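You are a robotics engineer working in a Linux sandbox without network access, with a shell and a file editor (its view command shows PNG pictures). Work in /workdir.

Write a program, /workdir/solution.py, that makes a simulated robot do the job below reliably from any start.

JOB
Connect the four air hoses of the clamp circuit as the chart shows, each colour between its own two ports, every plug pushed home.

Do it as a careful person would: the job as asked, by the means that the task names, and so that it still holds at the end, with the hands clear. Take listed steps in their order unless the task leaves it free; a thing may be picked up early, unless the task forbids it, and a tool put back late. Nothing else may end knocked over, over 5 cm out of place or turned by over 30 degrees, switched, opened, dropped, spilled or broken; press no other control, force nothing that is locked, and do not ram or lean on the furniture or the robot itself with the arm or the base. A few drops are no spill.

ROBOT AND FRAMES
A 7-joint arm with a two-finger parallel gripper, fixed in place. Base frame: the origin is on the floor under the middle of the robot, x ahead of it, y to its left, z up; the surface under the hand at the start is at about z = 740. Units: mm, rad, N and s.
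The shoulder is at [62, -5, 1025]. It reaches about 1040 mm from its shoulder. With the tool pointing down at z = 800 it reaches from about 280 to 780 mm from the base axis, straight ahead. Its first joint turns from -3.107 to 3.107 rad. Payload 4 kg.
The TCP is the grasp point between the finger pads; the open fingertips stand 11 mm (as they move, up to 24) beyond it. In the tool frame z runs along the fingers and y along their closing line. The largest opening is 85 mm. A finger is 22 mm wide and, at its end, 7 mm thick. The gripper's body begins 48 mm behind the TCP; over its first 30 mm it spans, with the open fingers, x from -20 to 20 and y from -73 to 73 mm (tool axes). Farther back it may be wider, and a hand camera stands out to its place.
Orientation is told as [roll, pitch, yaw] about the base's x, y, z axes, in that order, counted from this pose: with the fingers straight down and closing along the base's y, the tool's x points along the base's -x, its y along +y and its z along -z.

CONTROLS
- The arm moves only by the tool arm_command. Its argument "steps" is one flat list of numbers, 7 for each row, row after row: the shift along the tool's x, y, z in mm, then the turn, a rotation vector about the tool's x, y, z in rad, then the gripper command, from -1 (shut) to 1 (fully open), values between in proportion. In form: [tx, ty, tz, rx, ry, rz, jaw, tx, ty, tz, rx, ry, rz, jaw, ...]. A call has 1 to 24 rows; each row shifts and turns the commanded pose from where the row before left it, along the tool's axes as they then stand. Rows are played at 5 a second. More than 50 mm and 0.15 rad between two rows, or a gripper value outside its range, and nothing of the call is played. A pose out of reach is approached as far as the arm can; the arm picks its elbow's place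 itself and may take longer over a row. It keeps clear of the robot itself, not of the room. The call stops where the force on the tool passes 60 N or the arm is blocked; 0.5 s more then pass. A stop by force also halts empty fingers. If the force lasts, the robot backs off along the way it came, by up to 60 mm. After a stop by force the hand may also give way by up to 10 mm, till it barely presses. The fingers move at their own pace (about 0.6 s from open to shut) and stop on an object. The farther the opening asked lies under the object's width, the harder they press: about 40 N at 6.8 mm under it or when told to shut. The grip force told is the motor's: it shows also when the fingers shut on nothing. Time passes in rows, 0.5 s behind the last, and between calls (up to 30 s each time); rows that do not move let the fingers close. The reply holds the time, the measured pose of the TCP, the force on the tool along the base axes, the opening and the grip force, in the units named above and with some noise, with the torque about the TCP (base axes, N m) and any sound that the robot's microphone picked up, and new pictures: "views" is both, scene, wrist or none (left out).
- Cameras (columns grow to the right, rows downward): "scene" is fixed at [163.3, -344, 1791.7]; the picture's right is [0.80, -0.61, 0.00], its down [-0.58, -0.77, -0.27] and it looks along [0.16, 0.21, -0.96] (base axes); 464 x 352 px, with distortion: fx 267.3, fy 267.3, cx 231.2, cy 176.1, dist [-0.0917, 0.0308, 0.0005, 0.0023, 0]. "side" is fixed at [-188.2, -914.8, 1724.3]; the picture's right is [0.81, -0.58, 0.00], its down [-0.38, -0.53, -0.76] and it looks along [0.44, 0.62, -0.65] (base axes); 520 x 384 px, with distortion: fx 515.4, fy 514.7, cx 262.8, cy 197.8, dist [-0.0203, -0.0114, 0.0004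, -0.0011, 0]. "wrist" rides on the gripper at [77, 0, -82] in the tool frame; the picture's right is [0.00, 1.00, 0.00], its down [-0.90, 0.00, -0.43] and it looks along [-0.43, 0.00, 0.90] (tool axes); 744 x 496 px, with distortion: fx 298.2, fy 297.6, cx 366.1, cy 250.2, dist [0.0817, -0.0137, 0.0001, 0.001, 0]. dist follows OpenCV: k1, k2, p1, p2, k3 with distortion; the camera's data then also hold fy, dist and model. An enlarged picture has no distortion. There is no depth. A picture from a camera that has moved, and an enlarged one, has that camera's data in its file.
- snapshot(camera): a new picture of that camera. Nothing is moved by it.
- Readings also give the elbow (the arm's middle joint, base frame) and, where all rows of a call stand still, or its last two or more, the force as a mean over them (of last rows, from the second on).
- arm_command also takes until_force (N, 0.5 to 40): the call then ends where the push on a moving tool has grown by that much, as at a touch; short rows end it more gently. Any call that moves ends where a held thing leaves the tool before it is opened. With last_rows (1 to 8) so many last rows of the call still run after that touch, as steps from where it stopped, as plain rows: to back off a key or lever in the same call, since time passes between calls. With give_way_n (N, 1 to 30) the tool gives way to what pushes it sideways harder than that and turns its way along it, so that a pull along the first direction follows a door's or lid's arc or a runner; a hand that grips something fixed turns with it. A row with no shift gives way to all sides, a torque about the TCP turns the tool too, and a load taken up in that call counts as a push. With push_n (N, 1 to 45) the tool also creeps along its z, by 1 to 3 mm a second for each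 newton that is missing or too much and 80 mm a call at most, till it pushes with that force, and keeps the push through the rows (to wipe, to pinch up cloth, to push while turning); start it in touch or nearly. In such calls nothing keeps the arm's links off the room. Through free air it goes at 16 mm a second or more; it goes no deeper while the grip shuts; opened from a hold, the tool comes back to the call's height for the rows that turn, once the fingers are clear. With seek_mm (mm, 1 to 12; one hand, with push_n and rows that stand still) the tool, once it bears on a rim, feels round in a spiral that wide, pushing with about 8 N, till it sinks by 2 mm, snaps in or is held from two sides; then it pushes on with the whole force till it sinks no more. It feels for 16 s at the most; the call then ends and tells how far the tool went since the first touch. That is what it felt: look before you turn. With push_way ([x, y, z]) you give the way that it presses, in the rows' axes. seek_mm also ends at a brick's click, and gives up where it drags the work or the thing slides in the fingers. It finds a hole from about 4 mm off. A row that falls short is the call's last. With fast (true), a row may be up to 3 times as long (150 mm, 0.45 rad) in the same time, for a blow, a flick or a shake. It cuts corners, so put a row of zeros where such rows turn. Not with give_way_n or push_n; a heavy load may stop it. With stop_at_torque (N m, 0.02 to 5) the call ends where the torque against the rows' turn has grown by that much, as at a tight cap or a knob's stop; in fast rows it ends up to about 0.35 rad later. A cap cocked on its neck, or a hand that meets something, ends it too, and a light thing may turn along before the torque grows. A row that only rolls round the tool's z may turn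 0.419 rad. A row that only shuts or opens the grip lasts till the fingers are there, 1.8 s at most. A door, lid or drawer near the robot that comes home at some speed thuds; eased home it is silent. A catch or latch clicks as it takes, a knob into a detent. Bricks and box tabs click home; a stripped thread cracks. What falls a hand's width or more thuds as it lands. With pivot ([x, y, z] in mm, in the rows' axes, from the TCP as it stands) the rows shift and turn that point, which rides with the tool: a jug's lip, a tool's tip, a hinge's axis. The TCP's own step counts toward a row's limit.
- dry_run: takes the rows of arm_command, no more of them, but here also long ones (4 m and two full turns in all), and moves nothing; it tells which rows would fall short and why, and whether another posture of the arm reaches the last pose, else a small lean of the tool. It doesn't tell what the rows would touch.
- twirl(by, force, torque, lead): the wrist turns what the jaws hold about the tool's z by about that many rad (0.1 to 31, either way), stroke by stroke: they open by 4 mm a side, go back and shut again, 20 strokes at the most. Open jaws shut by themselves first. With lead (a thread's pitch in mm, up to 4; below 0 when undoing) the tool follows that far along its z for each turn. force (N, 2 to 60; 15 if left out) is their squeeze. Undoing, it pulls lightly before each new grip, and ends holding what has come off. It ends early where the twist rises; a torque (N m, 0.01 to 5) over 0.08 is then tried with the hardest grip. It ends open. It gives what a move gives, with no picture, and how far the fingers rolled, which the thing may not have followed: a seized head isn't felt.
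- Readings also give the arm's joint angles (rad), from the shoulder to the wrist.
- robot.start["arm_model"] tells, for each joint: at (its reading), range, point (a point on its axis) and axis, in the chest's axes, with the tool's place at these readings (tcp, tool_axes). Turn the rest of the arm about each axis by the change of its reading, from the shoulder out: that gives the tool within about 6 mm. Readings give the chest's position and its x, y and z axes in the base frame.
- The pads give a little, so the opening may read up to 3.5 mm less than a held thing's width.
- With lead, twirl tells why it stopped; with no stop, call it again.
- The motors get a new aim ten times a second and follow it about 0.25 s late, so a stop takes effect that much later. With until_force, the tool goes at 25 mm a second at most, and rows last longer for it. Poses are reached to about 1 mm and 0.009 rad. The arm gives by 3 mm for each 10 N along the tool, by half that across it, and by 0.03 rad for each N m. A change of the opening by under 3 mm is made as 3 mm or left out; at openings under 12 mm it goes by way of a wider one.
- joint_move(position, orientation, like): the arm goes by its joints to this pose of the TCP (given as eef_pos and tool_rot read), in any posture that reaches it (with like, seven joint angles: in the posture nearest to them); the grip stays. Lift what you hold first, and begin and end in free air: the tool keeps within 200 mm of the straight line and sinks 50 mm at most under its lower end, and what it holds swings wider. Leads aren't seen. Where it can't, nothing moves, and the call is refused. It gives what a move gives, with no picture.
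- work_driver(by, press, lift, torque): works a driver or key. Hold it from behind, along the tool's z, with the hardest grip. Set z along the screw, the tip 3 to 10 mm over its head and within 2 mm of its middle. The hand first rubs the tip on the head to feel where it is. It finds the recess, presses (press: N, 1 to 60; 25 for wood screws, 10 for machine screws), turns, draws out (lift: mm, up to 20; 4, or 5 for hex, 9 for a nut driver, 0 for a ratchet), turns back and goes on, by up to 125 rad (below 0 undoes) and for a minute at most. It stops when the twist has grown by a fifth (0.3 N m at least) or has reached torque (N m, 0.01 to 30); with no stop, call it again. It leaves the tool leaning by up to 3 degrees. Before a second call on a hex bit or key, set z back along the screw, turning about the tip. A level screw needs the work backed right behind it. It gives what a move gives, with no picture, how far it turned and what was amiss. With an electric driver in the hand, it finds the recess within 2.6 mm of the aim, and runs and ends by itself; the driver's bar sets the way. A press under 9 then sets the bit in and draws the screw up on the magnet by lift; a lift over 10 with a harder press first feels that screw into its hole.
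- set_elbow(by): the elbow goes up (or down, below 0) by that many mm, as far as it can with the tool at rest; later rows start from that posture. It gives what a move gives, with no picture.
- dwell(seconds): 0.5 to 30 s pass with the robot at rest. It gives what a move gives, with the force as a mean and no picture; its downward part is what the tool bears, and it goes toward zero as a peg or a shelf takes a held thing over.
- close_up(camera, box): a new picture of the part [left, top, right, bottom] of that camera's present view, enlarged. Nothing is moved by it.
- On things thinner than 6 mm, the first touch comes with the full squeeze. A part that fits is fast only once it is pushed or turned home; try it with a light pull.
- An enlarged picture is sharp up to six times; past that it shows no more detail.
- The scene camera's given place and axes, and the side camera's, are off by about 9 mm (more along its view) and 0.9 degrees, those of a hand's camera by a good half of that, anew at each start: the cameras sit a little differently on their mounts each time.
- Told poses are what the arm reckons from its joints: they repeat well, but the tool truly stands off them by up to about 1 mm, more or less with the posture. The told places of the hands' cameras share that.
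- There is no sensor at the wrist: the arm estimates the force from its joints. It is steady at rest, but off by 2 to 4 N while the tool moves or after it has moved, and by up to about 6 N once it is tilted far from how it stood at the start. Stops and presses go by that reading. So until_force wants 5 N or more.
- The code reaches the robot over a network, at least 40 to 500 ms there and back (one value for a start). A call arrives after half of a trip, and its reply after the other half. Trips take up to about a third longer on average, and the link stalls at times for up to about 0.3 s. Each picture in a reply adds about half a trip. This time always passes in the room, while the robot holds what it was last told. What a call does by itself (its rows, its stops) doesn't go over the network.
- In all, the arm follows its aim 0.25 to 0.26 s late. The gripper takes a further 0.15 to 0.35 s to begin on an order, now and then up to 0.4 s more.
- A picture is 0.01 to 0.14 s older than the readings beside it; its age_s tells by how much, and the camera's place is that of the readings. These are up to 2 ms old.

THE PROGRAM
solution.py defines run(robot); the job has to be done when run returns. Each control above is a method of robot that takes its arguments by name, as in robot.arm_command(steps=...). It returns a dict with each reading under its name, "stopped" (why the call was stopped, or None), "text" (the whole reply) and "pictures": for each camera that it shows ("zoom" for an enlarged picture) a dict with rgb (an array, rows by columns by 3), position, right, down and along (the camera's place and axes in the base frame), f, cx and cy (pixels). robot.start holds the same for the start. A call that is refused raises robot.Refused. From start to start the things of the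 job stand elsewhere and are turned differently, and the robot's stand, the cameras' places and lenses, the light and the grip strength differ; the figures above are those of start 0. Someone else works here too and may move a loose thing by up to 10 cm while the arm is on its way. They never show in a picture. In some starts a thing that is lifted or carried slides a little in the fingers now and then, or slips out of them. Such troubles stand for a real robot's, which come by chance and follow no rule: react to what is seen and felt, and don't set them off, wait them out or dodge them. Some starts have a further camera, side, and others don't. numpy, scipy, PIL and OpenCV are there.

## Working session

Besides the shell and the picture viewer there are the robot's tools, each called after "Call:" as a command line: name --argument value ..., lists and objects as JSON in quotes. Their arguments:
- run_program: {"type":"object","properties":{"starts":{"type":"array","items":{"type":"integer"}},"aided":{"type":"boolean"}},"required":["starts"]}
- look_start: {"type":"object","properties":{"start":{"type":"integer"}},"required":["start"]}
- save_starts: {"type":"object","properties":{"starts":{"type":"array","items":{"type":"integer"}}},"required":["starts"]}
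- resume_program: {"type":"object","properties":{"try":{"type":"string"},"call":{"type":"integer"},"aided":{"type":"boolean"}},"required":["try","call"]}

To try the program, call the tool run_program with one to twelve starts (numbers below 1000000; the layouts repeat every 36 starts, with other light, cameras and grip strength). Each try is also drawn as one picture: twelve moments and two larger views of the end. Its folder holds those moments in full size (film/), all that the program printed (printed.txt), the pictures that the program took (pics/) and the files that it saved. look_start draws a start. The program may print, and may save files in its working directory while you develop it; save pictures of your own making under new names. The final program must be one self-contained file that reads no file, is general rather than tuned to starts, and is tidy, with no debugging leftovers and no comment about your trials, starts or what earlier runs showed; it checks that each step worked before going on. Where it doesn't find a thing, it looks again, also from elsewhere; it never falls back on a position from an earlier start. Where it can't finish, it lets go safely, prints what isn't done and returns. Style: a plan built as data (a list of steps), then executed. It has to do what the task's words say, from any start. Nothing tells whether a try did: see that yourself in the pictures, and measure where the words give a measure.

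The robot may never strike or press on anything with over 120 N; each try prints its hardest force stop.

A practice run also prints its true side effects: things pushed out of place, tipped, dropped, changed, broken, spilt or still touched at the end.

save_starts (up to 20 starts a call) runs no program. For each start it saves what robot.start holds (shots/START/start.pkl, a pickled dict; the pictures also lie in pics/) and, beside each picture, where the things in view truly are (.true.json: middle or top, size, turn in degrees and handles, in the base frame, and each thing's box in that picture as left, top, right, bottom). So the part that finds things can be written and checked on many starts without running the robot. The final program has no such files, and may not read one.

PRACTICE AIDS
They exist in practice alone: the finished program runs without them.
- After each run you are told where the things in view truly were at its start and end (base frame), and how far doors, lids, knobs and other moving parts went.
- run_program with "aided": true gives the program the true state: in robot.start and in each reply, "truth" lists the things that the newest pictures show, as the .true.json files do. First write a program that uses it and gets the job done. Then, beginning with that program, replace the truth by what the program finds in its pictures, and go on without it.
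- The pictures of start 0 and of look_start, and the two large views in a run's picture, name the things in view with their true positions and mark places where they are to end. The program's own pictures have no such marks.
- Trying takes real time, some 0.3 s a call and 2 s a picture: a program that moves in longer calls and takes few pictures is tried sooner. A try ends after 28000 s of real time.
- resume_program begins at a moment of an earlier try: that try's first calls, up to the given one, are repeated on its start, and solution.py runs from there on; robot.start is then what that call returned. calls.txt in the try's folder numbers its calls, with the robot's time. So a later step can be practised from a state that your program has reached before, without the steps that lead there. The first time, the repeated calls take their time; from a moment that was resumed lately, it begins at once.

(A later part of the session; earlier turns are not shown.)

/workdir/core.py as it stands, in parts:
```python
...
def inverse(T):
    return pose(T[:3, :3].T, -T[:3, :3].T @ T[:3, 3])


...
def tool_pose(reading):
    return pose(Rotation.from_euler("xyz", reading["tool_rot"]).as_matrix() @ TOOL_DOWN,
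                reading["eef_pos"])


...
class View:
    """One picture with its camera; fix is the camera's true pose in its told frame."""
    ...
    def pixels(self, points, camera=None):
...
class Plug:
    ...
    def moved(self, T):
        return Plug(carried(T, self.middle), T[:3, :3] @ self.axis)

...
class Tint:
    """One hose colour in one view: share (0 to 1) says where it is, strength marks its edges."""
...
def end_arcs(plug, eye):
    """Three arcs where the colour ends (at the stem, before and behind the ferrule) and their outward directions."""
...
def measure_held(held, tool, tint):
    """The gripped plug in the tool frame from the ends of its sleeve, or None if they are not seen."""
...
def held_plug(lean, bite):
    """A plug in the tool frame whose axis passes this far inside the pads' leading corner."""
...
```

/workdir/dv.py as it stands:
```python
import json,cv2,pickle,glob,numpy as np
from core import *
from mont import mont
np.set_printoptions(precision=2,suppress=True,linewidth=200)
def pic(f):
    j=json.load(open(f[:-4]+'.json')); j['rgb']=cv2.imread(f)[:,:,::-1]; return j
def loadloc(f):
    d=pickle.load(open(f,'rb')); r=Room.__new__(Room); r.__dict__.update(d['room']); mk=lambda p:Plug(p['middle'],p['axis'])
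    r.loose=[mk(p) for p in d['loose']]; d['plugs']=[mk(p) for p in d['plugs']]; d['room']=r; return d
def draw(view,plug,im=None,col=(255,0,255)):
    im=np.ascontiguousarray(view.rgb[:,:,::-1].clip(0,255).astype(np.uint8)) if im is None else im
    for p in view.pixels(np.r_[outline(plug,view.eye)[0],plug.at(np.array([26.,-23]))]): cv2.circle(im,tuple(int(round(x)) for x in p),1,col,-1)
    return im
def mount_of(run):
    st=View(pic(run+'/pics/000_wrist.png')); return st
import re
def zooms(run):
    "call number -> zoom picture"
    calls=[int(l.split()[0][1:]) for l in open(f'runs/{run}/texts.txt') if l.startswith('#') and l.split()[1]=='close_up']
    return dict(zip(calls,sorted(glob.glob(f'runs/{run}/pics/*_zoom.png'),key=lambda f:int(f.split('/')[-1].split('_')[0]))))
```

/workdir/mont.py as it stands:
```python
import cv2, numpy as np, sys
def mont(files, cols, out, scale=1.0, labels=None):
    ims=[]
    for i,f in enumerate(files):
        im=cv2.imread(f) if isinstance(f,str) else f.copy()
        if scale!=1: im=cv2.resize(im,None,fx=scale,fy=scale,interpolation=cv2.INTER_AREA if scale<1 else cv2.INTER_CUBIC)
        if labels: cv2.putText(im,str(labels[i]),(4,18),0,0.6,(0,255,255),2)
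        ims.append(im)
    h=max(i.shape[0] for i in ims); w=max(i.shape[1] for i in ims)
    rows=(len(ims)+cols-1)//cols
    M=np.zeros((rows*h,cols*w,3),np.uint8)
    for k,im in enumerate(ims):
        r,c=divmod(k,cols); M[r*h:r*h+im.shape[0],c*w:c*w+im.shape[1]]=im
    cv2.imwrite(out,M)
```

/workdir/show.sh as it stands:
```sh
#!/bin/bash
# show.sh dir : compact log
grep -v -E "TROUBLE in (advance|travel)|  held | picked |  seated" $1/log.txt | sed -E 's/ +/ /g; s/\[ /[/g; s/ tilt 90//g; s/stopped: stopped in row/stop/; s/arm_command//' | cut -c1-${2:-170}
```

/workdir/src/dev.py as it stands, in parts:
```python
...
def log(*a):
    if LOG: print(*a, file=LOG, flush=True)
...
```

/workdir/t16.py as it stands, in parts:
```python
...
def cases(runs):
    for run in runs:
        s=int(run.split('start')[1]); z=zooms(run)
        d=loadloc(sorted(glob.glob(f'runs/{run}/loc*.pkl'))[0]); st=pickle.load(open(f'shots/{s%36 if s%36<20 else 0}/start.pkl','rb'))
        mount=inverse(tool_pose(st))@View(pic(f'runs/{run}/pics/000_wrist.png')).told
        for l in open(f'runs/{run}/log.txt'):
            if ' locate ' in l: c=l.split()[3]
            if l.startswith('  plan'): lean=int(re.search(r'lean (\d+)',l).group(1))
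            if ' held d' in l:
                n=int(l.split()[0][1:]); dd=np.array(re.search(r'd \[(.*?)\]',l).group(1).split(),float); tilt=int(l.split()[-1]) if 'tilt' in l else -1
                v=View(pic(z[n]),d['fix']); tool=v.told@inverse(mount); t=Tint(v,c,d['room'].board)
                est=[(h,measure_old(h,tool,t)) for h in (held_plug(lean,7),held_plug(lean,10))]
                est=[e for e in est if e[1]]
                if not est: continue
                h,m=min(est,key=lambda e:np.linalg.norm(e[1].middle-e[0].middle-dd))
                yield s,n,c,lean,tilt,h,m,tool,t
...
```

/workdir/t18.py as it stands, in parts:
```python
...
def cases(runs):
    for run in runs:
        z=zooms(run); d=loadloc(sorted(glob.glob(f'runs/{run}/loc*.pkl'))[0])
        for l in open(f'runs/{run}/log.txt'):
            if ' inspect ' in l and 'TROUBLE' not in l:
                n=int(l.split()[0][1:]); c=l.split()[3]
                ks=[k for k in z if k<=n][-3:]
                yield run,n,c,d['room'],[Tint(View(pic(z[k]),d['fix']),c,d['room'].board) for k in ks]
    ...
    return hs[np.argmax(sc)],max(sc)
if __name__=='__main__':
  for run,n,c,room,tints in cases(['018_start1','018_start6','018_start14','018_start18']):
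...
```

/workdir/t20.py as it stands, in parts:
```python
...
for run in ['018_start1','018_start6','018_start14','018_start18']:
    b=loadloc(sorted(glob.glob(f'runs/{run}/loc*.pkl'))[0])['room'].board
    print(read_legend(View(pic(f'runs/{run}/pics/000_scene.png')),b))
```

```bash
cd /workdir && for s in 12; do echo == $s; ./show.sh runs/019_start$s 150 ; done
```

```text
== 12
#18 48s True board [388. -0.5 740.9] -0.1 fix [2.2 2.3 -0.9] {'red': array([-96., 210.]), 'yellow': array([-26., -315.]), 'green': array([134., 231.])
#27 72s locate yellow ['[-68.5 -322.7 7.5] h96 t0 err [-0.4 -0.6 1.4]', '[16.7 -309.4 7.5] h93 t0 err [-1.1 -1.5 1.4]'] others 2
 plan OUT az 45 from [16.7 -309.4 7.5] h93 t0 lean 45 cost 0.8 spot [-112.1 -299.4 7.5] h-130 t0
#57 157s press True depth 12.6 peak 22
#68 179s locate yellow ['[-106.2 -290.8 9.7] h-154 t-8 err [-1.2 -0.7 1.4] tilt 83'] others 1
 plan PUSH az -60 from [-106.2 -290.8 9.7] h-154 t-8 lean 45 cost 0.1 spot None
 #73 TROUBLE in pick the plug is not seen where it was
#82 214s locate yellow ['[-106.3 -290.8 7.5] h-154 t0 err [-1.3 -0.7 -0.6] tilt 83'] others 1
 plan PUSH az 75 from [-106.3 -290.8 7.5] h-154 t0 lean 45 cost 2.1 spot None
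#108 276s press True depth 12.6 peak 31
 height 2.8548835009859026 [5.7 nan 0. ] [45. 15. 52.]
#129 323s inspect yellow False [[84.0, -99.0, 69.0], [0.0, -165.0, 69.0]]
 height 2.220501022829984 [4. nan 0.4] [45. 14. 52.]
 height -0.4360549036832506 [-1.3 nan 0.4] [49. 24. 38.]
#138 344s inspect yellow True [[84.0, -99.0, 69.0], [0.0, -165.0, 69.0]]
#144 357s locate blue ['[-27.9 -310.7 7.5] h81 t0 err [-1.4 -0.7 1.4]', '[53.7 -329.6 7.5] h77 t0 err [-0.7 -0.8 1.4]'] others 0
 plan AIR az -90 from [-27.9 -310.7 7.5] h81 t0 lean 35 cost 0.4 spot [11.7 295.1 7.5] h90 t0
#172 453s press True depth 13.3 peak 16
#184 478s locate blue ['[-0.1 279.7 7.7] h127 t8 err [0.6 -0.6 1.8]'] others 3
 plan P az 30 from [-0.1 279.7 7.7] h127 t8 lean 55 cost 0.8 spot None
#208 538s press False depth 2.2 peak 28
#219 553s press False depth 2.6 peak 29
#230 569s press False depth 3.8 peak 29
#249 596s press False depth 14.1 peak 50
#261 612s press False depth 3.4 peak 28
#278 637s press False depth 13.9 peak 48
#296 662s press False depth 13.1 peak 49
 height 0.10988811324317371 [-0.9 0. 1.1] [52. 22. 38.]
 height None [nan nan nan] [44. 16. 53.]
 #310 TROUBLE in inspect its plug is not in P
#317 701s locate blue ['[-73.5 27. 7.2] h95 t10 err [-0.5 -0.8 0.3]'] others 2
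 plan SHIFT from [-53.5 75. 47.1] h-69 t-10 stub 108 lean 110 cost 1.6 spot [-105. 30. 7.5] h-60 t0
 #325  {'until_force': 15.0} stop 4: the force on the tool changed by as much as was aske [] [327.3, 39.1, 970.5] F [5.7, 5.8, -9.5] w 2.9
 #325 TROUBLE in carry it caught on something
#335 756s locate blue ['[-85. 58. 7.5] h123 t0 err [0.3 -2. -1.6] tilt 98'] others 2
 plan SHIFT from [-50.4 40.3 76.9] h-53 t-34 stub 96 lean 90 cost 1.1 spot [60. 280. 7.5] h120 t0
#358 829s locate blue ['[127.4 247.4 7.5] h10 t0 err [0.4 -1.1 0.4] tilt 91'] others 4
 plan SHIFT from [83.9 227. 28.2] h122 t-63 stub 57 lean 70 cost 1.0 spot [115. 280. 7.5] h60 t0
#378 888s locate blue ['[130.8 251.1 9.7] h3 t-1 err [0.8 -1.6 3.6]'] others 2
 plan SHIFT from [84.9 234.2 19.9] h90 t-44 stub 52 lean 90 cost 0.7 spot [5. 280. 7.5] h150 t0
#399 951s locate blue ['[42.6 303.3 7.5] h59 t0 err [1. -1. 0.4]'] others 2
 plan P az 120 from [42.6 303.3 7.5] h59 t0 lean 55 cost 1.8 spot None
#425 1016s press True depth 13.4 peak 22
 height 1.106330602584753 [1. nan 1.2] [52. 22. 39.]
 height 0.018583939813691774 [-0.8 nan 0.8] [44. 16. 53.]
#436 1043s inspect blue True [[12.0, 121.0, 69.0], [0.0, 0.0, 69.0]]
#444 1063s locate green ['[141.1 225.8 7.5] h-126 t0 err [-0.4 -2.2 1.4]', '[200.4 178.7 7.1] h-129 t6 err [-0.2 -1.3 1.2]'] others 0
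 plan SHIFT from [141.1 225.8 7.5] h-126 t0 lean 90 cost 0.3 spot [115. 235. 7.5] h-60 t0
#467 1135s locate green ['[115.5 234.6 7.4] h-63 t-8 err [0.6 -0.4 1.1]', '[199.2 211.4 7.5] h-71 t0 err [0.1 -1.9 1.4]'] others 0
 plan B az -135 from [115.5 234.6 7.4] h-63 t-8 lean 35 cost 0.2 spot [176.2 108.3 7.5] h50 t0
#495 1218s press True depth 13.5 peak 21
#508 1249s locate green ['[155.7 52.2 7.5] h79 t0 err [0.1 -1.2 1.4]'] others 0
 #0 TROUBLE in next_move it lies where it cannot be taken
#517 1270s locate green ['[155.6 52.6 7.5] h79 t0 err [-0. -0.7 1.4]'] others 0
 plan SHIFT from [154.2 -34. 99.7] h133 t19 stub 135 lean 90 cost 1.5 spot [185. -15. 7.5] h90 t0
 #526  {'until_force': 15.0} stop 3: the force on the tool changed by as much as was aske [] [536.7, -38.9, 925.5] F [-3.5, 1.4, -5.6] w 2.3
 #526 TROUBLE in carry it caught on something
#537 1322s locate green ['[154.7 41.1 7.5] h77 t0 err [0.1 -1.2 0.4] tilt 87'] others 0
 plan SHIFT from [145.9 -1.2 13. ] h84 t-15 stub 44 lean 70 cost 1.5 spot [185. 120. 7.5] h60 t0
#557 1386s locate green ['[165.9 105.1 8.9] h78 t5 err [0.4 -1.3 2. ]'] others 0
 plan PULL az -120 from [165.9 105.1 8.9] h78 t5 lean 55 cost 1.5 spot None
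#578 1442s press False depth -0.0 peak 17
#585 1451s press False depth 0.0 peak 10
#593 1462s press False depth -0.3 peak 18
#607 1482s press True depth 13.0 peak 26
 height -0.4178429518623994 [-1. nan 0.2] [55. 20. 40.]
 height 0.027413787440830895 [-0.4 0. 0.4] [33. 28. 51.]
#618 1507s inspect green True [[64.0, -25.0, 69.0], [84.0, -194.0, 69.0]]
#624 1520s locate red ['[-137. 217.3 7.5] h-100 t0 err [1.2 -1.4 1.4]', '[-54.5 202. 7.5] h-100 t0 err [0.6 -1.9 1.4]'] others 0
 plan IN az 90 from [-137. 217.3 7.5] h-100 t0 lean 35 cost 0.3 spot [-112.2 -244.3 7.5] h-130 t0
#653 1618s press True depth 12.0 peak 28
#665 1644s locate red ['[-120.3 -243.6 7.5] h-177 t0 err [-1.4 -0.9 0.4] tilt 88'] others 0
 plan A az 0 from [-120.3 -243.6 7.5] h-177 t0 lean 35 cost 2.0 spot None
#696 1717s press False depth 13.9 peak 47
#718 1749s press False depth 13.7 peak 48
 height None [nan nan nan] [52. 25. 35.]
 #730 TROUBLE in inspect its plug is not in A
#737 1784s locate red ['[45.2 3.8 52.4] h-75 t6 err [-0.4 -1.2 0.5] tilt 98'] others 1
 plan SHIFT from [17.4 -68.5 140.7] h49 t-21 stub 156 lean 90 cost 1.8 spot [-105. -15. 7.5] h60 t0
 #744  {'until_force': 15.0} stop 4: the force on the tool changed by as much as was aske [] [415.0, -75.7, 918.6] F [0.5, -2.3, -7.3] w 2.0
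 #744 TROUBLE in carry it caught on something
#754 1823s locate red ['[43.6 -0.6 51.4] h-68 t-1 err [-0.8 -1.6 0.3]'] others 0
 plan SHIFT from [15.1 -73.1 152.5] h46 t-13 stub 162 lean 90 cost 1.8 spot [-105. -105. 7.5] h90 t0
 #761  {'until_force': 15.0} stop 2: the force on the tool changed by as much as was aske [] [404.3, -73.5, 917.0] F [1.4, -2.3, -8.2] w 2.0
 #761 TROUBLE in carry it caught on something
 #762  {'until_force': 15.0} stop 2: the force on the tool changed by as much as was aske [] [403.1, -74.5, 918.6] F [2.4, -1.9, -11.7] w 2.0
#770 1859s locate red ['[44.6 -1. 50.9] h-74 t-3 err [-0. -1. -0.2]'] others 1
 plan SHIFT from [26.6 -65.7 145.1] h38 t-37 stub 151 lean 70 cost 1.9 spot [-105. -105. 7.5] h90 t0
 #777  {'until_force': 15.0} stop 4: the force on the tool changed by as much as was aske [] [417.2, -65.1, 938.1] F [0.4, -1.5, -6.0] w 2.3
 #777 TROUBLE in carry it caught on something
#787 1900s locate red ['[43.8 -12.5 50.1] h-71 t-0 err [0.3 -1.5 0. ]'] others 0
 plan SHIFT from [6.6 -27.6 74.1] h104 t-14 stub 76 lean 90 cost 1.5 spot [-105. -240. 7.5] h150 t0
#810 1977s locate red ['[-61.8 -227.1 7.5] h68 t0 err [-0.8 -1.1 0.4]'] others 0
 plan SHIFT from [-67. -273.6 12.6] h171 t-15 stub 49 lean 70 cost 1.2 spot [-105. -240. 7.5] h150 t0
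#833 2047s locate red ['[-61.6 -217.3 6.4] h72 t6 err [-1.6 -0.3 -0.5]'] others 0
 plan SHIFT from [-66.9 -265.8 14.2] h159 t-15 stub 52 lean 90 cost 1.2 spot [-105. -240. 7.5] h-120 t0
#854 2110s locate red ['[-130.8 -183.8 8.1] h141 t8 err [-1.3 -1.1 -0.8] tilt 99'] others 0
 plan SHIFT from [-130.8 -183.8 8.1] h141 t8 lean 90 cost 0.5 spot [-105. -240. 7.5] h150 t0
#877 2177s locate red ['[-107.7 -242.8 7.5] h148 t0 err [-0.5 -1.2 0.4]'] others 0
 plan A az 0 from [-107.7 -242.8 7.5] h148 t0 lean 35 cost 0.8 spot None
#901 2241s press False depth 2.9 peak 29
#913 2258s press False depth 2.8 peak 30
#924 2273s press False depth 2.6 peak 28
#943 2301s press True depth 16.3 peak 39
 height -0.30390034194283544 [-0.7 0. 0.1] [52. 25. 36.]
 height 0.5422515819526259 [0.5 nan 0.6] [43. 17. 54.]
#953 2322s inspect red True [[1.0, -109.0, 70.0], [64.0, 27.0, 69.0]]
 height -0.3925111900236995 [-0.9 nan 0.1] [45. 15. 52.]
 height -0.6940823986659768 [-1.8 nan 0.4] [49. 24. 38.]
#959 2338s inspect yellow True [[84.0, -99.0, 69.0], [0.0, -165.0, 69.0]]
 height 2.1849431979831917 [3.2 nan 1.2] [52. 22. 39.]
 height -0.03260198010288273 [-0.4 nan 0.4] [44. 17. 53.]
#967 2360s inspect blue True [[12.0, 121.0, 69.0], [0.0, 0.0, 69.0]]
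 height -0.7786073790842551 [-1.2 nan -0.3] [55. 20. 41.]
 height -0.18881761306165123 [-1.1 nan 0.7] [33. 27. 52.]
#973 2375s inspect green True [[64.0, -25.0, 69.0], [84.0, -194.0, 69.0]]
 height -0.46791643086313495 [-0.9 0. -0.1] [52. 25. 35.]
 height 0.47165409147557824 [0.3 0. 0.6] [43. 18. 54.]
#979 2391s inspect red True [[1.0, -109.0, 70.0], [64.0, 27.0, 69.0]]
calls 982 cpu 137
```

```bash
cd /workdir && for s in 19; do echo == $s; ./show.sh runs/019_start$s 150 | grep -v -E "inspect.*True"; done; grep height runs/019_start{0,2}/log.txt | cut -d: -f2 | cut -c1-70 | paste - -
```

```text
== 19
#17 43s True board [438.3 -99.8 740.1] 0.0 fix [1.4 2.3 2.4] {'red': array([-12., 216.]), 'yellow': array([65., -333.]), 'green': array([96., 273.]), 
#27 68s locate yellow ['[24.4 -323.5 7.3] h77 t-7 err [0.2 0.2 0.3]', '[105.9 -342.5 7.3] h75 t-5 err [-0.3 0.2 0.3]'] others 1
 plan OUT az 30 from [24.4 -323.5 7.3] h77 t-7 lean 55 cost 0.9 spot [-112.6 -298.9 7.5] h-130 t0
#55 139s press True depth 12.4 peak 26
#67 162s locate yellow ['[-107.4 -291.8 7.5] h-100 t0 err [0.7 -0.1 0.6]'] others 0
 plan PUSH az -90 from [-107.4 -291.8 7.5] h-100 t0 lean 45 cost 0.6 spot None
#91 213s press True depth 13.0 peak 24
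 height -0.05575222608375818 [0.1 nan -0.2] [41. 19. 50.]
 height -0.26615786846317135 [0.5 nan -1.1] [49. 26. 36.]
#131 300s locate blue ['[182.5 -335.1 7.5] h88 t0 err [1. 0.7 0.6]', '[266.2 -339. 7.5] h89 t0 err [0.6 0.8 0.6]'] others 0
 plan SHIFT from [182.5 -335.1 7.5] h88 t0 lean 110 cost 0.4 spot [60. -330. 7.5] h30 t0
#154 362s locate blue ['[60.5 -329.5 7.5] h31 t0 err [1.2 0.6 -0.4] tilt 87', '[151.6 -372.3 7.5] h32 t0 err [0.3 0.7 0.6]'] others 0
 plan AIR az 135 from [60.5 -329.5 7.5] h31 t0 lean 45 cost 0.2 spot [176.5 179.7 7.5] h20 t0
#184 455s press True depth 13.2 peak 21
#196 478s locate blue ['[180.6 196.1 9.7] h70 t-10 err [0.4 -0.2 0.6] tilt 83'] others 2
 plan P az -105 from [180.6 196.1 9.7] h70 t-10 lean 35 cost 0.1 spot None
 #203  {'until_force': 8} stop 4: the force on the tool changed by as much as was aske [] [616.4, 87.2, 772.0] F [-3.7, 0.6, 3.2] w 24.4
 #203 TROUBLE in pick the fingers met something on the way down
#213 513s locate blue ['[180.7 196. 9.7] h71 t-11 err [0.4 -0.3 0.6] tilt 83'] others 4
 plan P az -75 from [180.7 196. 9.7] h71 t-11 lean 35 cost 1.1 spot None
 #220  {'until_force': 8} stop 4: the force on the tool changed by as much as was aske [] [617.3, 87.1, 771.8] F [-3.1, -0.5, 0.9] w 24.4
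 #220 TROUBLE in pick the fingers met something on the way down
#230 550s locate blue ['[180.7 196.1 9.2] h70 t-11 err [0.4 -0.2 0.1] tilt 83'] others 2
 plan SHIFT from [165.2 156. 12.9] h66 t-7 stub 43 lean 90 cost 0.6 spot [185. 120. 7.5] h-60 t0
 #236 TROUBLE in pick it is not between the fingers as it should be
#244 582s locate blue ['[180.5 196.3 9.8] h71 t-11 err [0.2 -0.1 0.6] tilt 83'] others 2
 plan SHIFT from [162.7 150.9 13.6] h65 t-3 stub 49 lean 70 cost 0.9 spot [185. 120. 7.5] h60 t0
 #250 TROUBLE in pick it is not between the fingers as it should be
#259 616s locate blue ['[180.4 196.2 9.3] h71 t-11 err [0.1 -0.1 0.2] tilt 83'] others 2
 plan SHIFT from [161.3 147.8 14.1] h64 t-6 stub 53 lean 90 cost 0.8 spot [5. 280. 7.5] h120 t0
 #265 TROUBLE in pick it is not between the fingers as it should be
#273 647s locate blue ['[180.3 196.3 9. ] h70 t-10 err [0.1 -0. -0.1] tilt 83'] others 2
 plan SHIFT from [161.9 149.1 13.5] h65 t-4 stub 51 lean 90 cost 1.1 spot [185. 120. 7.5] h-60 t0
 #279 TROUBLE in pick it is not between the fingers as it should be
#287 683s locate blue ['[180.1 196.2 9.1] h72 t-10 err [-0.2 -0.1 1. ] tilt 84'] others 2
 plan SHIFT from [159.6 141.7 13.5] h65 t-3 stub 59 lean 70 cost 1.1 spot [-105. 255. 7.5] h150 t0
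 #293 TROUBLE in pick it is not between the fingers as it should be
#302 716s locate blue ['[179.2 196.4 9.6] h74 t-12 err [0.8 0.1 1.4] tilt 84'] others 3
 plan SHIFT from [165.2 154.3 13.2] h68 t-5 stub 45 lean 110 cost 0.9 spot [-105. 120. 7.5] h-90 t0
 #308 TROUBLE in pick it is not between the fingers as it should be
#316 749s locate blue ['[179. 196.2 9.6] h74 t-12 err [0.6 -0. 1.4] tilt 84'] others 3
 plan SHIFT from [156.9 135.3 13.5] h66 t-4 stub 65 lean 90 cost 1.0 spot [-105. 165. 7.5] h90 t0
 #321  {'until_force': 8} stop 3: the force on the tool changed by as much as was aske [] [603.4, 34.2, 782.0] F [0.6, -0.8, 0.6] w 24.8
 #321 TROUBLE in pick the fingers met something on the way down
#329 779s locate blue ['[179.1 196.1 9.7] h74 t-12 err [0.7 -0.1 1.5] tilt 84'] others 3
 plan SHIFT from [165.7 156. 12.6] h69 t-4 stub 43 lean 70 cost 1.3 spot [-105. 210. 7.5] h-150 t0
#351 848s locate green ['[55. 273.1 7.5] h-91 t0 err [0.2 0.8 0.6]', '[138.7 273.3 8.2] h-89 t-10 err [-0.1 1.1 1. ]'] others 1
 plan PULL az 135 from [138.7 273.3 8.2] h-89 t-10 lean 35 cost 0.4 spot [171.5 -346.6 7.5] h-60 t0
#379 940s press False depth 18.0 peak 2
#380 940s HIDDEN
#394 956s press True depth 12.9 peak 28
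#406 986s locate green ['[186.8 -310.7 7.4] h-80 t5 err [0.5 0.2 0.7]'] others 0
 plan B az 90 from [186.8 -310.7 7.4] h-80 t5 lean 35 cost 1.9 spot None
 #410 TROUBLE in pick the plug is not seen where it was
#421 1024s locate green ['[184.5 -312.4 7.5] h-75 t0 err [0.3 0.4 0.6]'] others 0
 plan B az -150 from [184.5 -312.4 7.5] h-75 t0 lean 55 cost 1.8 spot None
#441 1072s press False depth -0.3 peak 19
#449 1080s press False depth -0.3 peak 22
#457 1088s press False depth -0.5 peak 22
#465 1096s press False depth -0.4 peak 13
#474 1106s press False depth -0.4 peak 19
#492 1126s press True depth 12.4 peak 40
 height 0.4703045550410354 [0.6 0. 0.3] [54. 29. 40.]
 height -0.7758392697964145 [0.3 -0.9 -0.8] [30. 41. 50.]
#564 1253s locate red [] others 0
 plan SHIFT from [37.8 243.6 6.1] h-103 t3 stub 102 lean 90 cost 1.4 spot [60. 325. 7.5] h-60 t0
#586 1322s locate red ['[-26.2 255.2 7.5] h-99 t0 err [-0.2 -0.1 0.6]', '[33.3 369. 7.5] h7 t0 err [-0. -0.6 -0.4]'] others 1
 plan IN az 180 from [-26.2 255.2 7.5] h-99 t0 lean 35 cost 1.6 spot [175. -110. 7.5] h-0 t0
#616 1407s press True depth 13.1 peak 29
#627 1430s locate red ['[169. -111.5 12.4] h8 t-19 err [0.7 0. -1. ] tilt 64'] others 0
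 plan A az 60 from [169. -111.5 12.4] h8 t-19 lean 45 cost 0.6 spot None
#653 1477s press True depth 13.4 peak 25
 height -0.4701291396603937 [-0.2 0. -0.7] [52. 25. 35.]
 height -0.3446879874811326 [-0.1 nan -0.6] [38. 22. 53.]
 height 0.06824198598317399 [0.2 nan -0.1] [41. 19. 50.]
 height -0.08651245125439866 [0.6 nan -0.8] [48. 26. 36.]
#677 1524s locate blue ['[8.2 198.2 7.5] h172 t0 err [-0.1 0.7 0.6]'] others 0
 plan SHIFT from [98. 179.7 16.5] h166 t-19 stub 92 lean 90 cost 1.8 spot [60. 280. 7.5] h150 t0
#700 1590s locate blue ['[68.9 257.3 7.9] h136 t-8 err [1. -0.4 0.8]'] others 0
 plan P az 105 from [68.9 257.3 7.9] h136 t-8 lean 35 cost 0.3 spot None
#725 1641s press True depth 12.9 peak 22
 height -0.16689713376641513 [-0.4 nan 0.1] [52. 21. 39.]
 height -0.28401786489229286 [nan nan -0.3] [40. 21. 52.]
 height -0.14382828948483217 [0. 0. -0.1] [54. 29. 40.]
 height -0.5781831715140919 [0.2 -1.1 -0.6] [30. 41. 50.]
 height -0.17269035314901093 [0.3 0. -0.7] [52. 25. 35.]
 height 0.20914810337732104 [0.9 0. -0.5] [37. 22. 53.]
calls 754 cpu 113
  height -0.25585470822418266 [ 0.2  nan -0.8] [43. 17. 52.]	  height 1.0332149344065744 [1.3 nan 0.8] [49. 24. 38.]
  height -0.4319784425278417 [-0.8  0.  -0.1] [52. 21. 41.]	  height -0.08964477529319237 [ 0.3  0.  -0.5] [43. 18. 53.]
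  height -0.1833134470939599 [nan nan 0.6] [54. 18. 42.]	  height -0.40857150732124015 [-0.2  0.  -0.6] [32. 28. 51.]
  height 0.48409182165623965 [-0.4  nan  1.4] [52. 23. 37.]	  height 0.13308089563141845 [nan 0.  0.1] [41. 20. 54.]
  height -0.19149032904005536 [ 0.   nan -0.4] [43. 17. 52.]	  height 1.2728563132514479 [nan nan 1.2] [49. 24. 38.]
  height -0.196951995944036 [-0.4  nan  0. ] [52. 21. 41.]	  height 0.33414217249350386 [0.5 0.  0.2] [42. 18. 53.]
  height 0.07197665818150023 [nan nan 0.4] [54. 18. 42.]	  height 0.03330039308349453 [ 0.4  0.  -0.3] [32. 28. 51.]
  height 0.1158981599252824 [-0.7  nan  0.9] [52. 24. 37.]	  height 0.0029454532209849393 [nan 0.  0.2] [41. 20. 54.]
  height 0.9379988433448516 [1.3 nan 0.6] [43. 16. 51.]	  height -0.831386000420097 [-0.8  nan -0.9] [48. 25. 37.]
  height -0.21972932801646472 [-0.1  nan -0.3] [51. 23. 38.]	  height -1.6820891407104968 [-2.6  0.  -0.7] [42. 18. 53.]
  height -0.8287339499198463 [-0.8  nan -0.8] [54. 21. 39.]	  height -1.1724676234192086 [-2.1  nan -0.3] [31. 28. 51.]
  height -1.411687392247261 [-1.4  nan -1.4] [51. 26. 35.]	  height -0.9964832852143519 [-1. nan -1.] [41. 19. 54.]
  height 0.48066572456559253 [0.5 nan 0.5] [43. 16. 51.]	  height -1.08284995537123 [-1.2  nan -0.9] [48. 26. 37.]
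  height -0.4129627793255597 [-0.4  nan -0.4] [51. 23. 38.]	  height -1.8328079198105467 [ nan  nan -0.9] [42. 18. 53.]
  height -1.307245836330796 [-0.8  nan -1.8] [54. 20. 39.]	  height -0.8252613653463072 [-1.3  nan -0.3] [31. 28. 51.]
  height -1.206777329688894 [-1.7  nan -0.7] [51. 26. 34.]	  height -1.0522974118546133 [-1.3  nan -0.8] [41. 19. 54.]
```

```bash
cd /workdir && f(){ awk -v a=$2 -v b=$3 '{n=substr($1,2)+0} n>=a && n<=b' runs/019_start$1/log.txt | sed -E 's/ +/ /g; s/\[ /[/g' | cut -c1-130; echo; }; f 12 185 300; f 12 560 610; f 12 670 720; f 12 880 945; f 19 355 492; ./show.sh runs/019_start2 130 | grep -v -E "height|inspect.*True" | tail -32
```

```text
#192 498s picked w 14.8 F [1.3 3.2 -2.6]
#198 523s held d [5.4 0. -2.8] lean 59.6 err [8.4 3.5 -0.9] tilt 1
#200 525s held d [4.8 0. -2.1] lean 59.0 err [7.1 4. -1.2] tilt 5
#208 538s press False depth 2.2 peak 28
#211 541s held d [3.8 0. -1.3] lean 57.6 err [7.3 3.4 -0.4] tilt 5
#219 553s press False depth 2.6 peak 29
#222 556s held d [5.1 0. -3.9] lean 57.3 err [10. 5.4 -1.7] tilt 7
#230 569s press False depth 3.8 peak 29
#233 571s held d [5.6 0. -5.6] lean 55.1 err [11.4 5.9 -2.8] tilt 13
#249 596s press False depth 14.1 peak 50
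#250 596s held d [2.5 0. -2.7] lean 52.0 err [8.3 4.6 -1.4] tilt 11
#253 600s held d [3.3 0. -3.5] lean 52.5 err [8.6 4.1 -0.4] tilt 8
#261 612s press False depth 3.4 peak 28
#264 615s held d [4.6 0. -5.6] lean 53.3 err [11.2 5.8 -1.6] tilt 15
#278 637s press False depth 13.9 peak 48
#279 637s held d [3.6 0. -4.6] lean 53.0 err [10.2 5.8 -1.6] tilt 16
#282 641s held d [3.5 0. -4.5] lean 52.5 err [9.6 5.1 -1.7] tilt 15
#296 662s press False depth 13.1 peak 49
#297 662s held d [3.1 0. -4.1] lean 52.3 err [9.4 4.7 -1.4] tilt 15
#297 662s seated
#298 662s held d [3. 0. -4.1] lean 52.2 err [9.3 4.6 -1.4] tilt 15

#564 1403s picked w 15.9 F [1.7 1.6 -1. ]
#570 1430s held d [-0.8 0. 0.7] lean 52.0 err [-0.7 0.2 0.4] tilt 0
#572 1433s held d [-0.7 0. 0.5] lean 51.9 err [-0.9 0.7 0.3] tilt 4
#578 1442s press False depth -0.0 peak 17
#581 1445s held d [-0.8 0. 0.6] lean 52.4 err [-0.2 0.7 1.3] tilt 3
#585 1451s press False depth 0.0 peak 10
#588 1454s held d [-0.9 0. 0.6] lean 51.8 err [-0.6 0.4 1. ] tilt 3
#593 1462s press False depth -0.3 peak 18
#596 1465s held d [-0.8 0. 0.4] lean 51.2 err [-0.8 0.4 0.5] tilt 4
#607 1482s press True depth 13.0 peak 26
#607 1482s seated

#673 1664s picked w 14.8 F [2.2 0.5 -1.7]
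#679 1691s held d [8.8 0. -6.8] lean 49.3 err [11. -1. 0.4] tilt 6
#681 1694s held d [8.5 0. -6.5] lean 49.7 err [10. -0.8 -1.7] tilt 20
#696 1717s press False depth 13.9 peak 47
#697 1717s held d [15.8 0. -13.2] lean 57.4 err [19.7 -0.2 -3.5] tilt 20
#700 1721s held d [8.6 0. -6.6] lean 49.5 err [10.2 -0.9 -4.1] tilt 28
#718 1749s press False depth 13.7 peak 48
#719 1749s held d [11.3 0. -9. ] lean 52.5 err [13.8 -0.6 -2.5] tilt 20
#719 1749s seated
#720 1749s held d [11. 0. -8.7] lean 51.8 err [13.2 -0.6 -2.5] tilt 20

#885 2199s picked w 14.8 F [1.6 0.6 -0.9]
#891 2226s held d [-2.5 0. 4.5] lean 27.2 err [-4.2 -0.8 -1.4] tilt 12
#893 2228s held d [-2.6 0. 4.8] lean 27.1 err [-4.3 -0.8 -2.4] tilt 5
#901 2241s press False depth 2.9 peak 29
#904 2244s held d [-2.4 0. 4.4] lean 26.8 err [-4.2 -1.2 -2.3] tilt 5
#913 2258s press False depth 2.8 peak 30
#916 2261s held d [-2.3 0. 4.2] lean 26.6 err [-4.2 -0.6 -2.1] tilt 4
#924 2273s press False depth 2.6 peak 28
#927 2276s held d [-2.4 0. 4.3] lean 26.9 err [-3.6 -1.2 -1.4] tilt 4
#943 2301s press True depth 16.3 peak 39
#943 2301s seated

#359 867s picked w 14.8 F [2.9 0.1 0.1]
#369 928s held d [-0.9 0. 0.1] lean 34.3 err [-0.5 0.5 -0.6] tilt 1
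#371 930s held d [12.3 0. -11. ] lean 92.2 err [-13.4 13.5 2.8] tilt 1
#379 940s press False depth 18.0 peak 2
#380 940s HIDDEN
#383 942s held d [-0.8 0. -0.2] lean 34.3 err [-0. 0.6 0.7] tilt 1
#394 956s press True depth 12.9 peak 28
#394 956s seated
#406 986s locate green ['[186.8 -310.7 7.4] h-80 t5 err [0.5 0.2 0.7] tilt 90'] others 0
 #410 TROUBLE in pick the plug is not seen where it was
 #410 TROUBLE in advance the plug is not seen where it was
#421 1024s locate green ['[184.5 -312.4 7.5] h-75 t0 err [0.3 0.4 0.6] tilt 90'] others 0
#428 1038s picked w 14.8 F [0.2 0.4 1.9]
#434 1062s held d [7.4 0. -10.2] lean 105.2 err [-11.5 -6.8 0.8] tilt 2
#436 1065s held d [-1. 0. 0.6] lean 50.6 err [1.7 1.1 0.3] tilt 2
#441 1072s press False depth -0.3 peak 19
#444 1074s held d [-1.3 0. 0.9] lean 49.6 err [1.8 0.5 0.4] tilt 6
#449 1080s press False depth -0.3 peak 22
#452 1082s held d [-1.5 0. 1.1] lean 48.9 err [1.7 0.6 0.2] tilt 7
#457 1088s press False depth -0.5 peak 22
#460 1090s held d [6.3 0. -9.1] lean 106.3 err [-9.7 -5.9 1.4] tilt 8
#465 1096s press False depth -0.4 peak 13
#468 1098s held d [-1.1 0. 0.6] lean 51.0 err [1.9 0.9 0.2] tilt 2
#474 1106s press False depth -0.4 peak 19
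#477 1108s held d [-1.4 0. 0.9] lean 49.3 err [2. 1.3 0.3] tilt 5
#492 1126s press True depth 12.4 peak 40
#492 1126s seated

 plan SHIFT from [153.5 -298.2 2. ] h95 t0 stub 78 lean 90 cost 1.2 spot [115. -330. 7.5] h30 t0
#200 488s locate blue ['[150.1 -284.8 7.5] h72 t0 err [-0.7 1.9 2.2]', '[104. -316.8 7.5] h32 t0 err [0.1 2.2 1.2]'] others 0
 plan AIR az -105 from [104. -316.8 7.5] h32 t0 lean 35 cost 0.3 spot [-100.1 253.4 7.5] h130 t0
#228 579s press True depth 13.5 peak 18
#239 599s locate blue ['[-156. 261.3 9.9] h161 t-16 err [-0.7 -0.6 1.2] tilt 74'] others 2
 plan P az -30 from [-156. 261.3 9.9] h161 t-16 lean 35 cost 0.2 spot None
#266 664s press True depth 14.4 peak 32
#284 702s locate green ['[31.6 236.5 7.5] h-64 t0 err [-1. 0.1 2.2]', '[106.5 273.8 7.5] h-64 t0 err [-1.1 0.6 2.2]'] others 1
 plan PULL az -165 from [31.6 236.5 7.5] h-64 t0 lean 35 cost 0.2 spot [196.1 -328.7 7.5] h-50 t0
#314 806s press True depth 14.3 peak 24
#325 832s locate green ['[191.1 -336.1 7.5] h-81 t0 err [-0.9 1.7 2.2]'] others 0
 plan B az 75 from [191.1 -336.1 7.5] h-81 t0 lean 35 cost 0.4 spot None
#356 901s press False depth 13.6 peak 53
#373 924s press True depth 14.6 peak 37
#391 962s locate red ['[-135.6 226.7 7.5] h-91 t0 err [-0.9 -0.1 2.2]', '[-51.5 238.4 7.5] h-90 t0 err [-0.8 -0.2 2.2]'] others 0
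 plan IN az 75 from [-135.6 226.7 7.5] h-91 t0 lean 35 cost 0.3 spot [-112.6 -243.6 7.5] h-130 t0
#425 1058s press True depth 14.2 peak 38
#436 1079s locate red ['[-116.1 -232. 8.8] h-167 t-7 err [0.1 1.4 1.3] tilt 82'] others 0
 plan A az 60 from [-116.1 -232. 8.8] h-167 t-7 lean 45 cost 0.6 spot None
#468 1153s press False depth 15.8 peak 41
#488 1180s press False depth 11.6 peak 51
#498 1192s press False depth 16.6 peak 4
#518 1219s press False depth 11.3 peak 50
#535 1242s press False depth 15.5 peak 38
#545 1254s press False depth 16.5 peak 6
#565 1281s press False depth 10.9 peak 51
#581 1301s press False depth 15.6 peak 29
 #583 TROUBLE in insert the stem did not find the bore
#596 1348s locate red ['[-112.6 -224.2 11. ] h-130 t-18 err [0.1 1.4 1.3] tilt 68'] others 1
 plan A az 90 from [-112.6 -224.2 11. ] h-130 t-18 lean 45 cost 0.9 spot None
#619 1404s press True depth 13.6 peak 26
calls 659 cpu 59
```

```bash
cd /workdir && cat > hv.py <<'E'
from dv import *
import re
def held_cases(run):
    s=int(run.split('start')[1]); z=zooms(run)
    d=loadloc(sorted(glob.glob(f'runs/{run}/loc*.pkl'))[0]); st=pickle.load(open(f'shots/{s%36 if s%36<20 else 0}/start.pkl','rb'))
    tool0=tool_pose(st)
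    mount=inverse(tool0)@View(pic(f'runs/{run}/pics/000_wrist.png')).told
    for l in open(f'runs/{run}/log.txt'):
        if ' locate ' in l: c=l.split()[3]
        if l.startswith('  plan'): lean=int(re.search(r'lean (\d+)',l).group(1))
        if ' held d' in l and 'err' in l:
            n=int(l.split()[0][1:]); dd=np.array(re.search(r'd \[(.*?)\]',l).group(1).split(),float); tilt=int(l.split()[-1])
            e=np.array(re.search(r'err \[(.*?)\]',l).group(1).split(),float); ln=float(re.search(r'lean ([\d.]+)',l).group(1))
            v=View(pic(z[n]),d['fix']); tool=v.told@inverse(mount)
            yield dict(s=s,n=n,c=c,lean=lean,tilt=tilt,dd=dd,err=e,ln=ln,view=v,tool=tool,board=d['room'].board)
def show(k,plugs):
    v=k['view']; t=Tint(v,k['c'],k['board'])
    im=np.ascontiguousarray(v.rgb[:,:,::-1].clip(0,255).astype(np.uint8))
    m=(np.repeat(t.share[...,None],3,2)*200).astype(np.uint8)
    for p,col in zip(plugs,((0,255,255),(255,0,255),(0,255,0))):
        for q in v.pixels(end_arcs(p.moved(k['tool']),v.eye)[0]):
            cv2.circle(m,tuple(int(round(x)) for x in q),2,col,-1)
    cv2.putText(im,'%d #%d'%(k['s'],k['n']),(4,24),0,0.8,(0,255,255),2)
    w=im.shape[1]; return np.hstack([im[:,w//5:-w//5],m[:,w//5:-w//5]])
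if __name__=='__main__':
    ims=[]
    for run,ns in (('019_start12',(198,679,893)),('019_start19',(371,434)),('019_start2',range(440,456))):
        for k in held_cases(run):
            if k['n'] in ns:
                h=held_plug(k['lean'],7); ims.append(show(k,[h,measure_held(h,k['tool'],Tint(k['view'],k['c'],k['board'])) or h]))
    print(ims[0].shape)
    mont(ims[:6],2,'v/a.png',0.8)
E
python3 hv.py
```

```text
(500, 894, 3)
```

View /workdir/v/a.png

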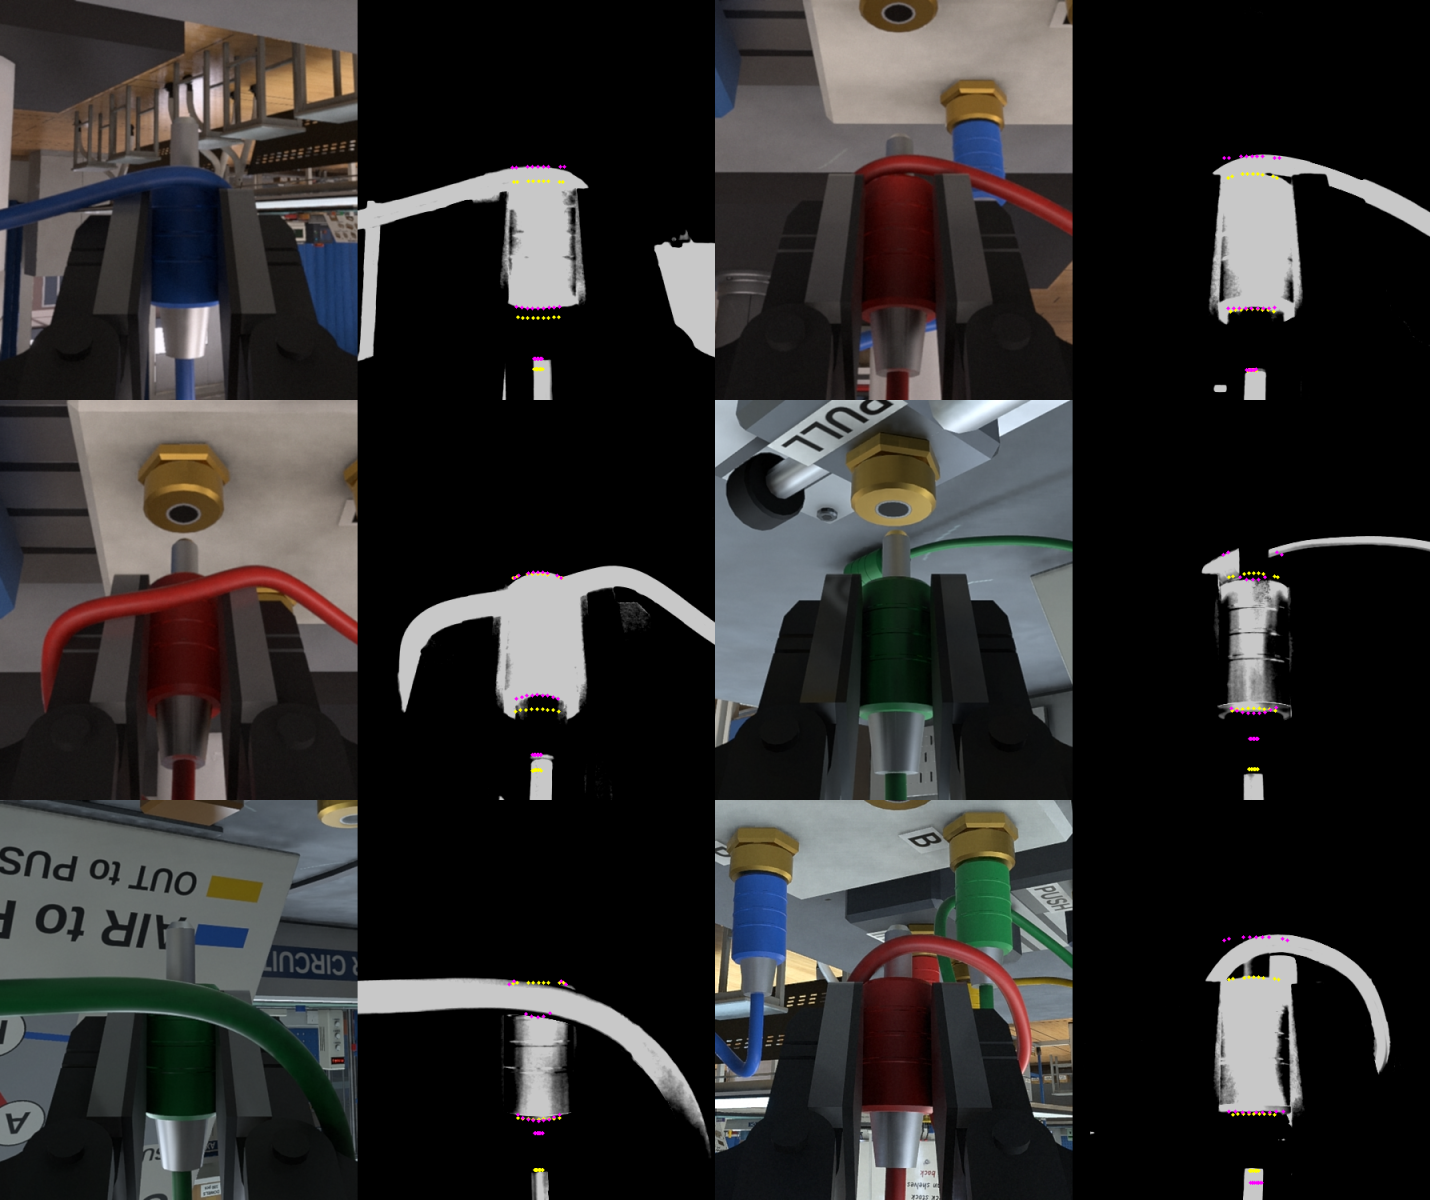

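```bash
cd /workdir && python3 - <<'E'
from dv import *
z=zooms('019_start19'); ks=sorted(z)
print([k for k in ks if 185<k<260 or 500<k<570])
pick=[k for k in ks if 188<k<203][-4:]+[k for k in ks if 510<k<565][:2]
mont([z[k] for k in pick],3,'v/a.png',0.64,pick)
E
grep -E "^#(202|203|235|236|249|250) " runs/019_start19/texts.txt | cut -c1-420
```

```text
[191, 193, 196, 201, 207, 209, 213, 218, 224, 226, 230, 240, 242, 244, 254, 256, 259, 502, 505, 507, 509, 511, 513, 515, 517, 521, 523, 525, 530, 532, 534, 538, 540, 542, 546, 548, 550, 554, 556, 558, 560, 562, 564]
#202 arm_command {} 2 time_s: 490.8 | eef_pos: [614.7, 86.6, 777.8] | tool_rot: [0.003, 0.82, -1.913] | contact_force: [-1.9, 0.5, 2.9] | moment: [-0.15, -0.01, -0.07] | grip_width: 24.4 | gripper_force: 0.0 | joint angles: [-0.258, 0.962, 0.002, 1.689, -1.223, 0.888, 2.494] | elbow: [392.0, -94.2, 1266.0] | joints allow a turn about the tool's z of: [5.585, -2.443] | chest position: [0.1, 0.1, 1024.6] | chest axes: 
#203 arm_command {'until_force': 8} 4 time_s: 492.3 | eef_pos: [616.4, 87.2, 772.0] | tool_rot: [0.007, 0.82, -1.917] | contact_force: [-3.7, 0.6, 3.2] | moment: [-0.15, -0.23, -0.25] | grip_width: 24.4 | gripper_force: 0.1 | joint angles: [-0.262, 0.974, -0.005, 1.686, -1.232, 0.878, 2.506] | elbow: [395.1, -94.9, 1261.1] | joints allow a turn about the tool's z of: [5.585, -2.443] | chest position: [0.0, 0.1, 1024.
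#235 arm_command {'until_force': 8} 4 time_s: 564.3 | eef_pos: [604.2, 58.1, 767.9] | tool_rot: [0.002, -0.126, -1.99] | contact_force: [0.9, 0.4, 1.9] | moment: [0.03, 0.15, -0.08] | grip_width: 24.4 | gripper_force: 0.1 | joint angles: [0.154, 0.909, -0.019, 1.386, 0.152, 0.92, 0.892] | elbow: [388.9, 45.0, 1282.7] | joints allow a turn about the tool's z of: [4.712, -2.618] | chest position: [0.1, 0.1, 1024.6] | c
#236 arm_command {} 1 time_s: 565.5 | eef_pos: [604.4, 58.2, 768.1] | tool_rot: [0.005, -0.124, -2.013] | contact_force: [1.0, 1.3, 1.6] | mean force: [0.88, 0.85, 1.78] | moment: [-0.05, 0.07, -0.77] | grip_width: 14.4 | gripper_force: 40.8 | joint angles: [0.155, 0.908, -0.014, 1.388, 0.145, 0.918, 0.873] | elbow: [389.0, 46.0, 1283.9] | joints allow a turn about the tool's z of: [4.712, -2.618] | chest position: [
#249 arm_command {'until_force': 8} 4 time_s: 596.9 | eef_pos: [598.8, 46.6, 771.9] | tool_rot: [0.002, 0.295, -2.003] | contact_force: [-1.4, 0.5, 1.5] | moment: [-0.02, -0.12, -0.07] | grip_width: 24.8 | gripper_force: 0.1 | joint angles: [-0.08, 0.815, -0.012, 1.653, -0.469, 0.62, 1.587] | elbow: [365.0, -29.9, 1314.2] | joints allow a turn about the tool's z of: [5.236, -2.793] | chest position: [0.1, 0.1, 1024.6
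#250 arm_command {} 1 time_s: 598.3 | eef_pos: [595.9, 48.4, 772.2] | tool_rot: [-0.002, 0.297, -2.007] | contact_force: [-5.1, 0.6, 2.5] | mean force: [-3.73, 0.65, 2.29] | moment: [0.31, -0.13, -0.09] | grip_width: 10.8 | gripper_force: 40.6 | joint angles: [-0.08, 0.812, -0.014, 1.663, -0.473, 0.614, 1.587] | elbow: [364.1, -29.9, 1315.2] | joints allow a turn about the tool's z of: [5.236, -2.793] | chest positio
```

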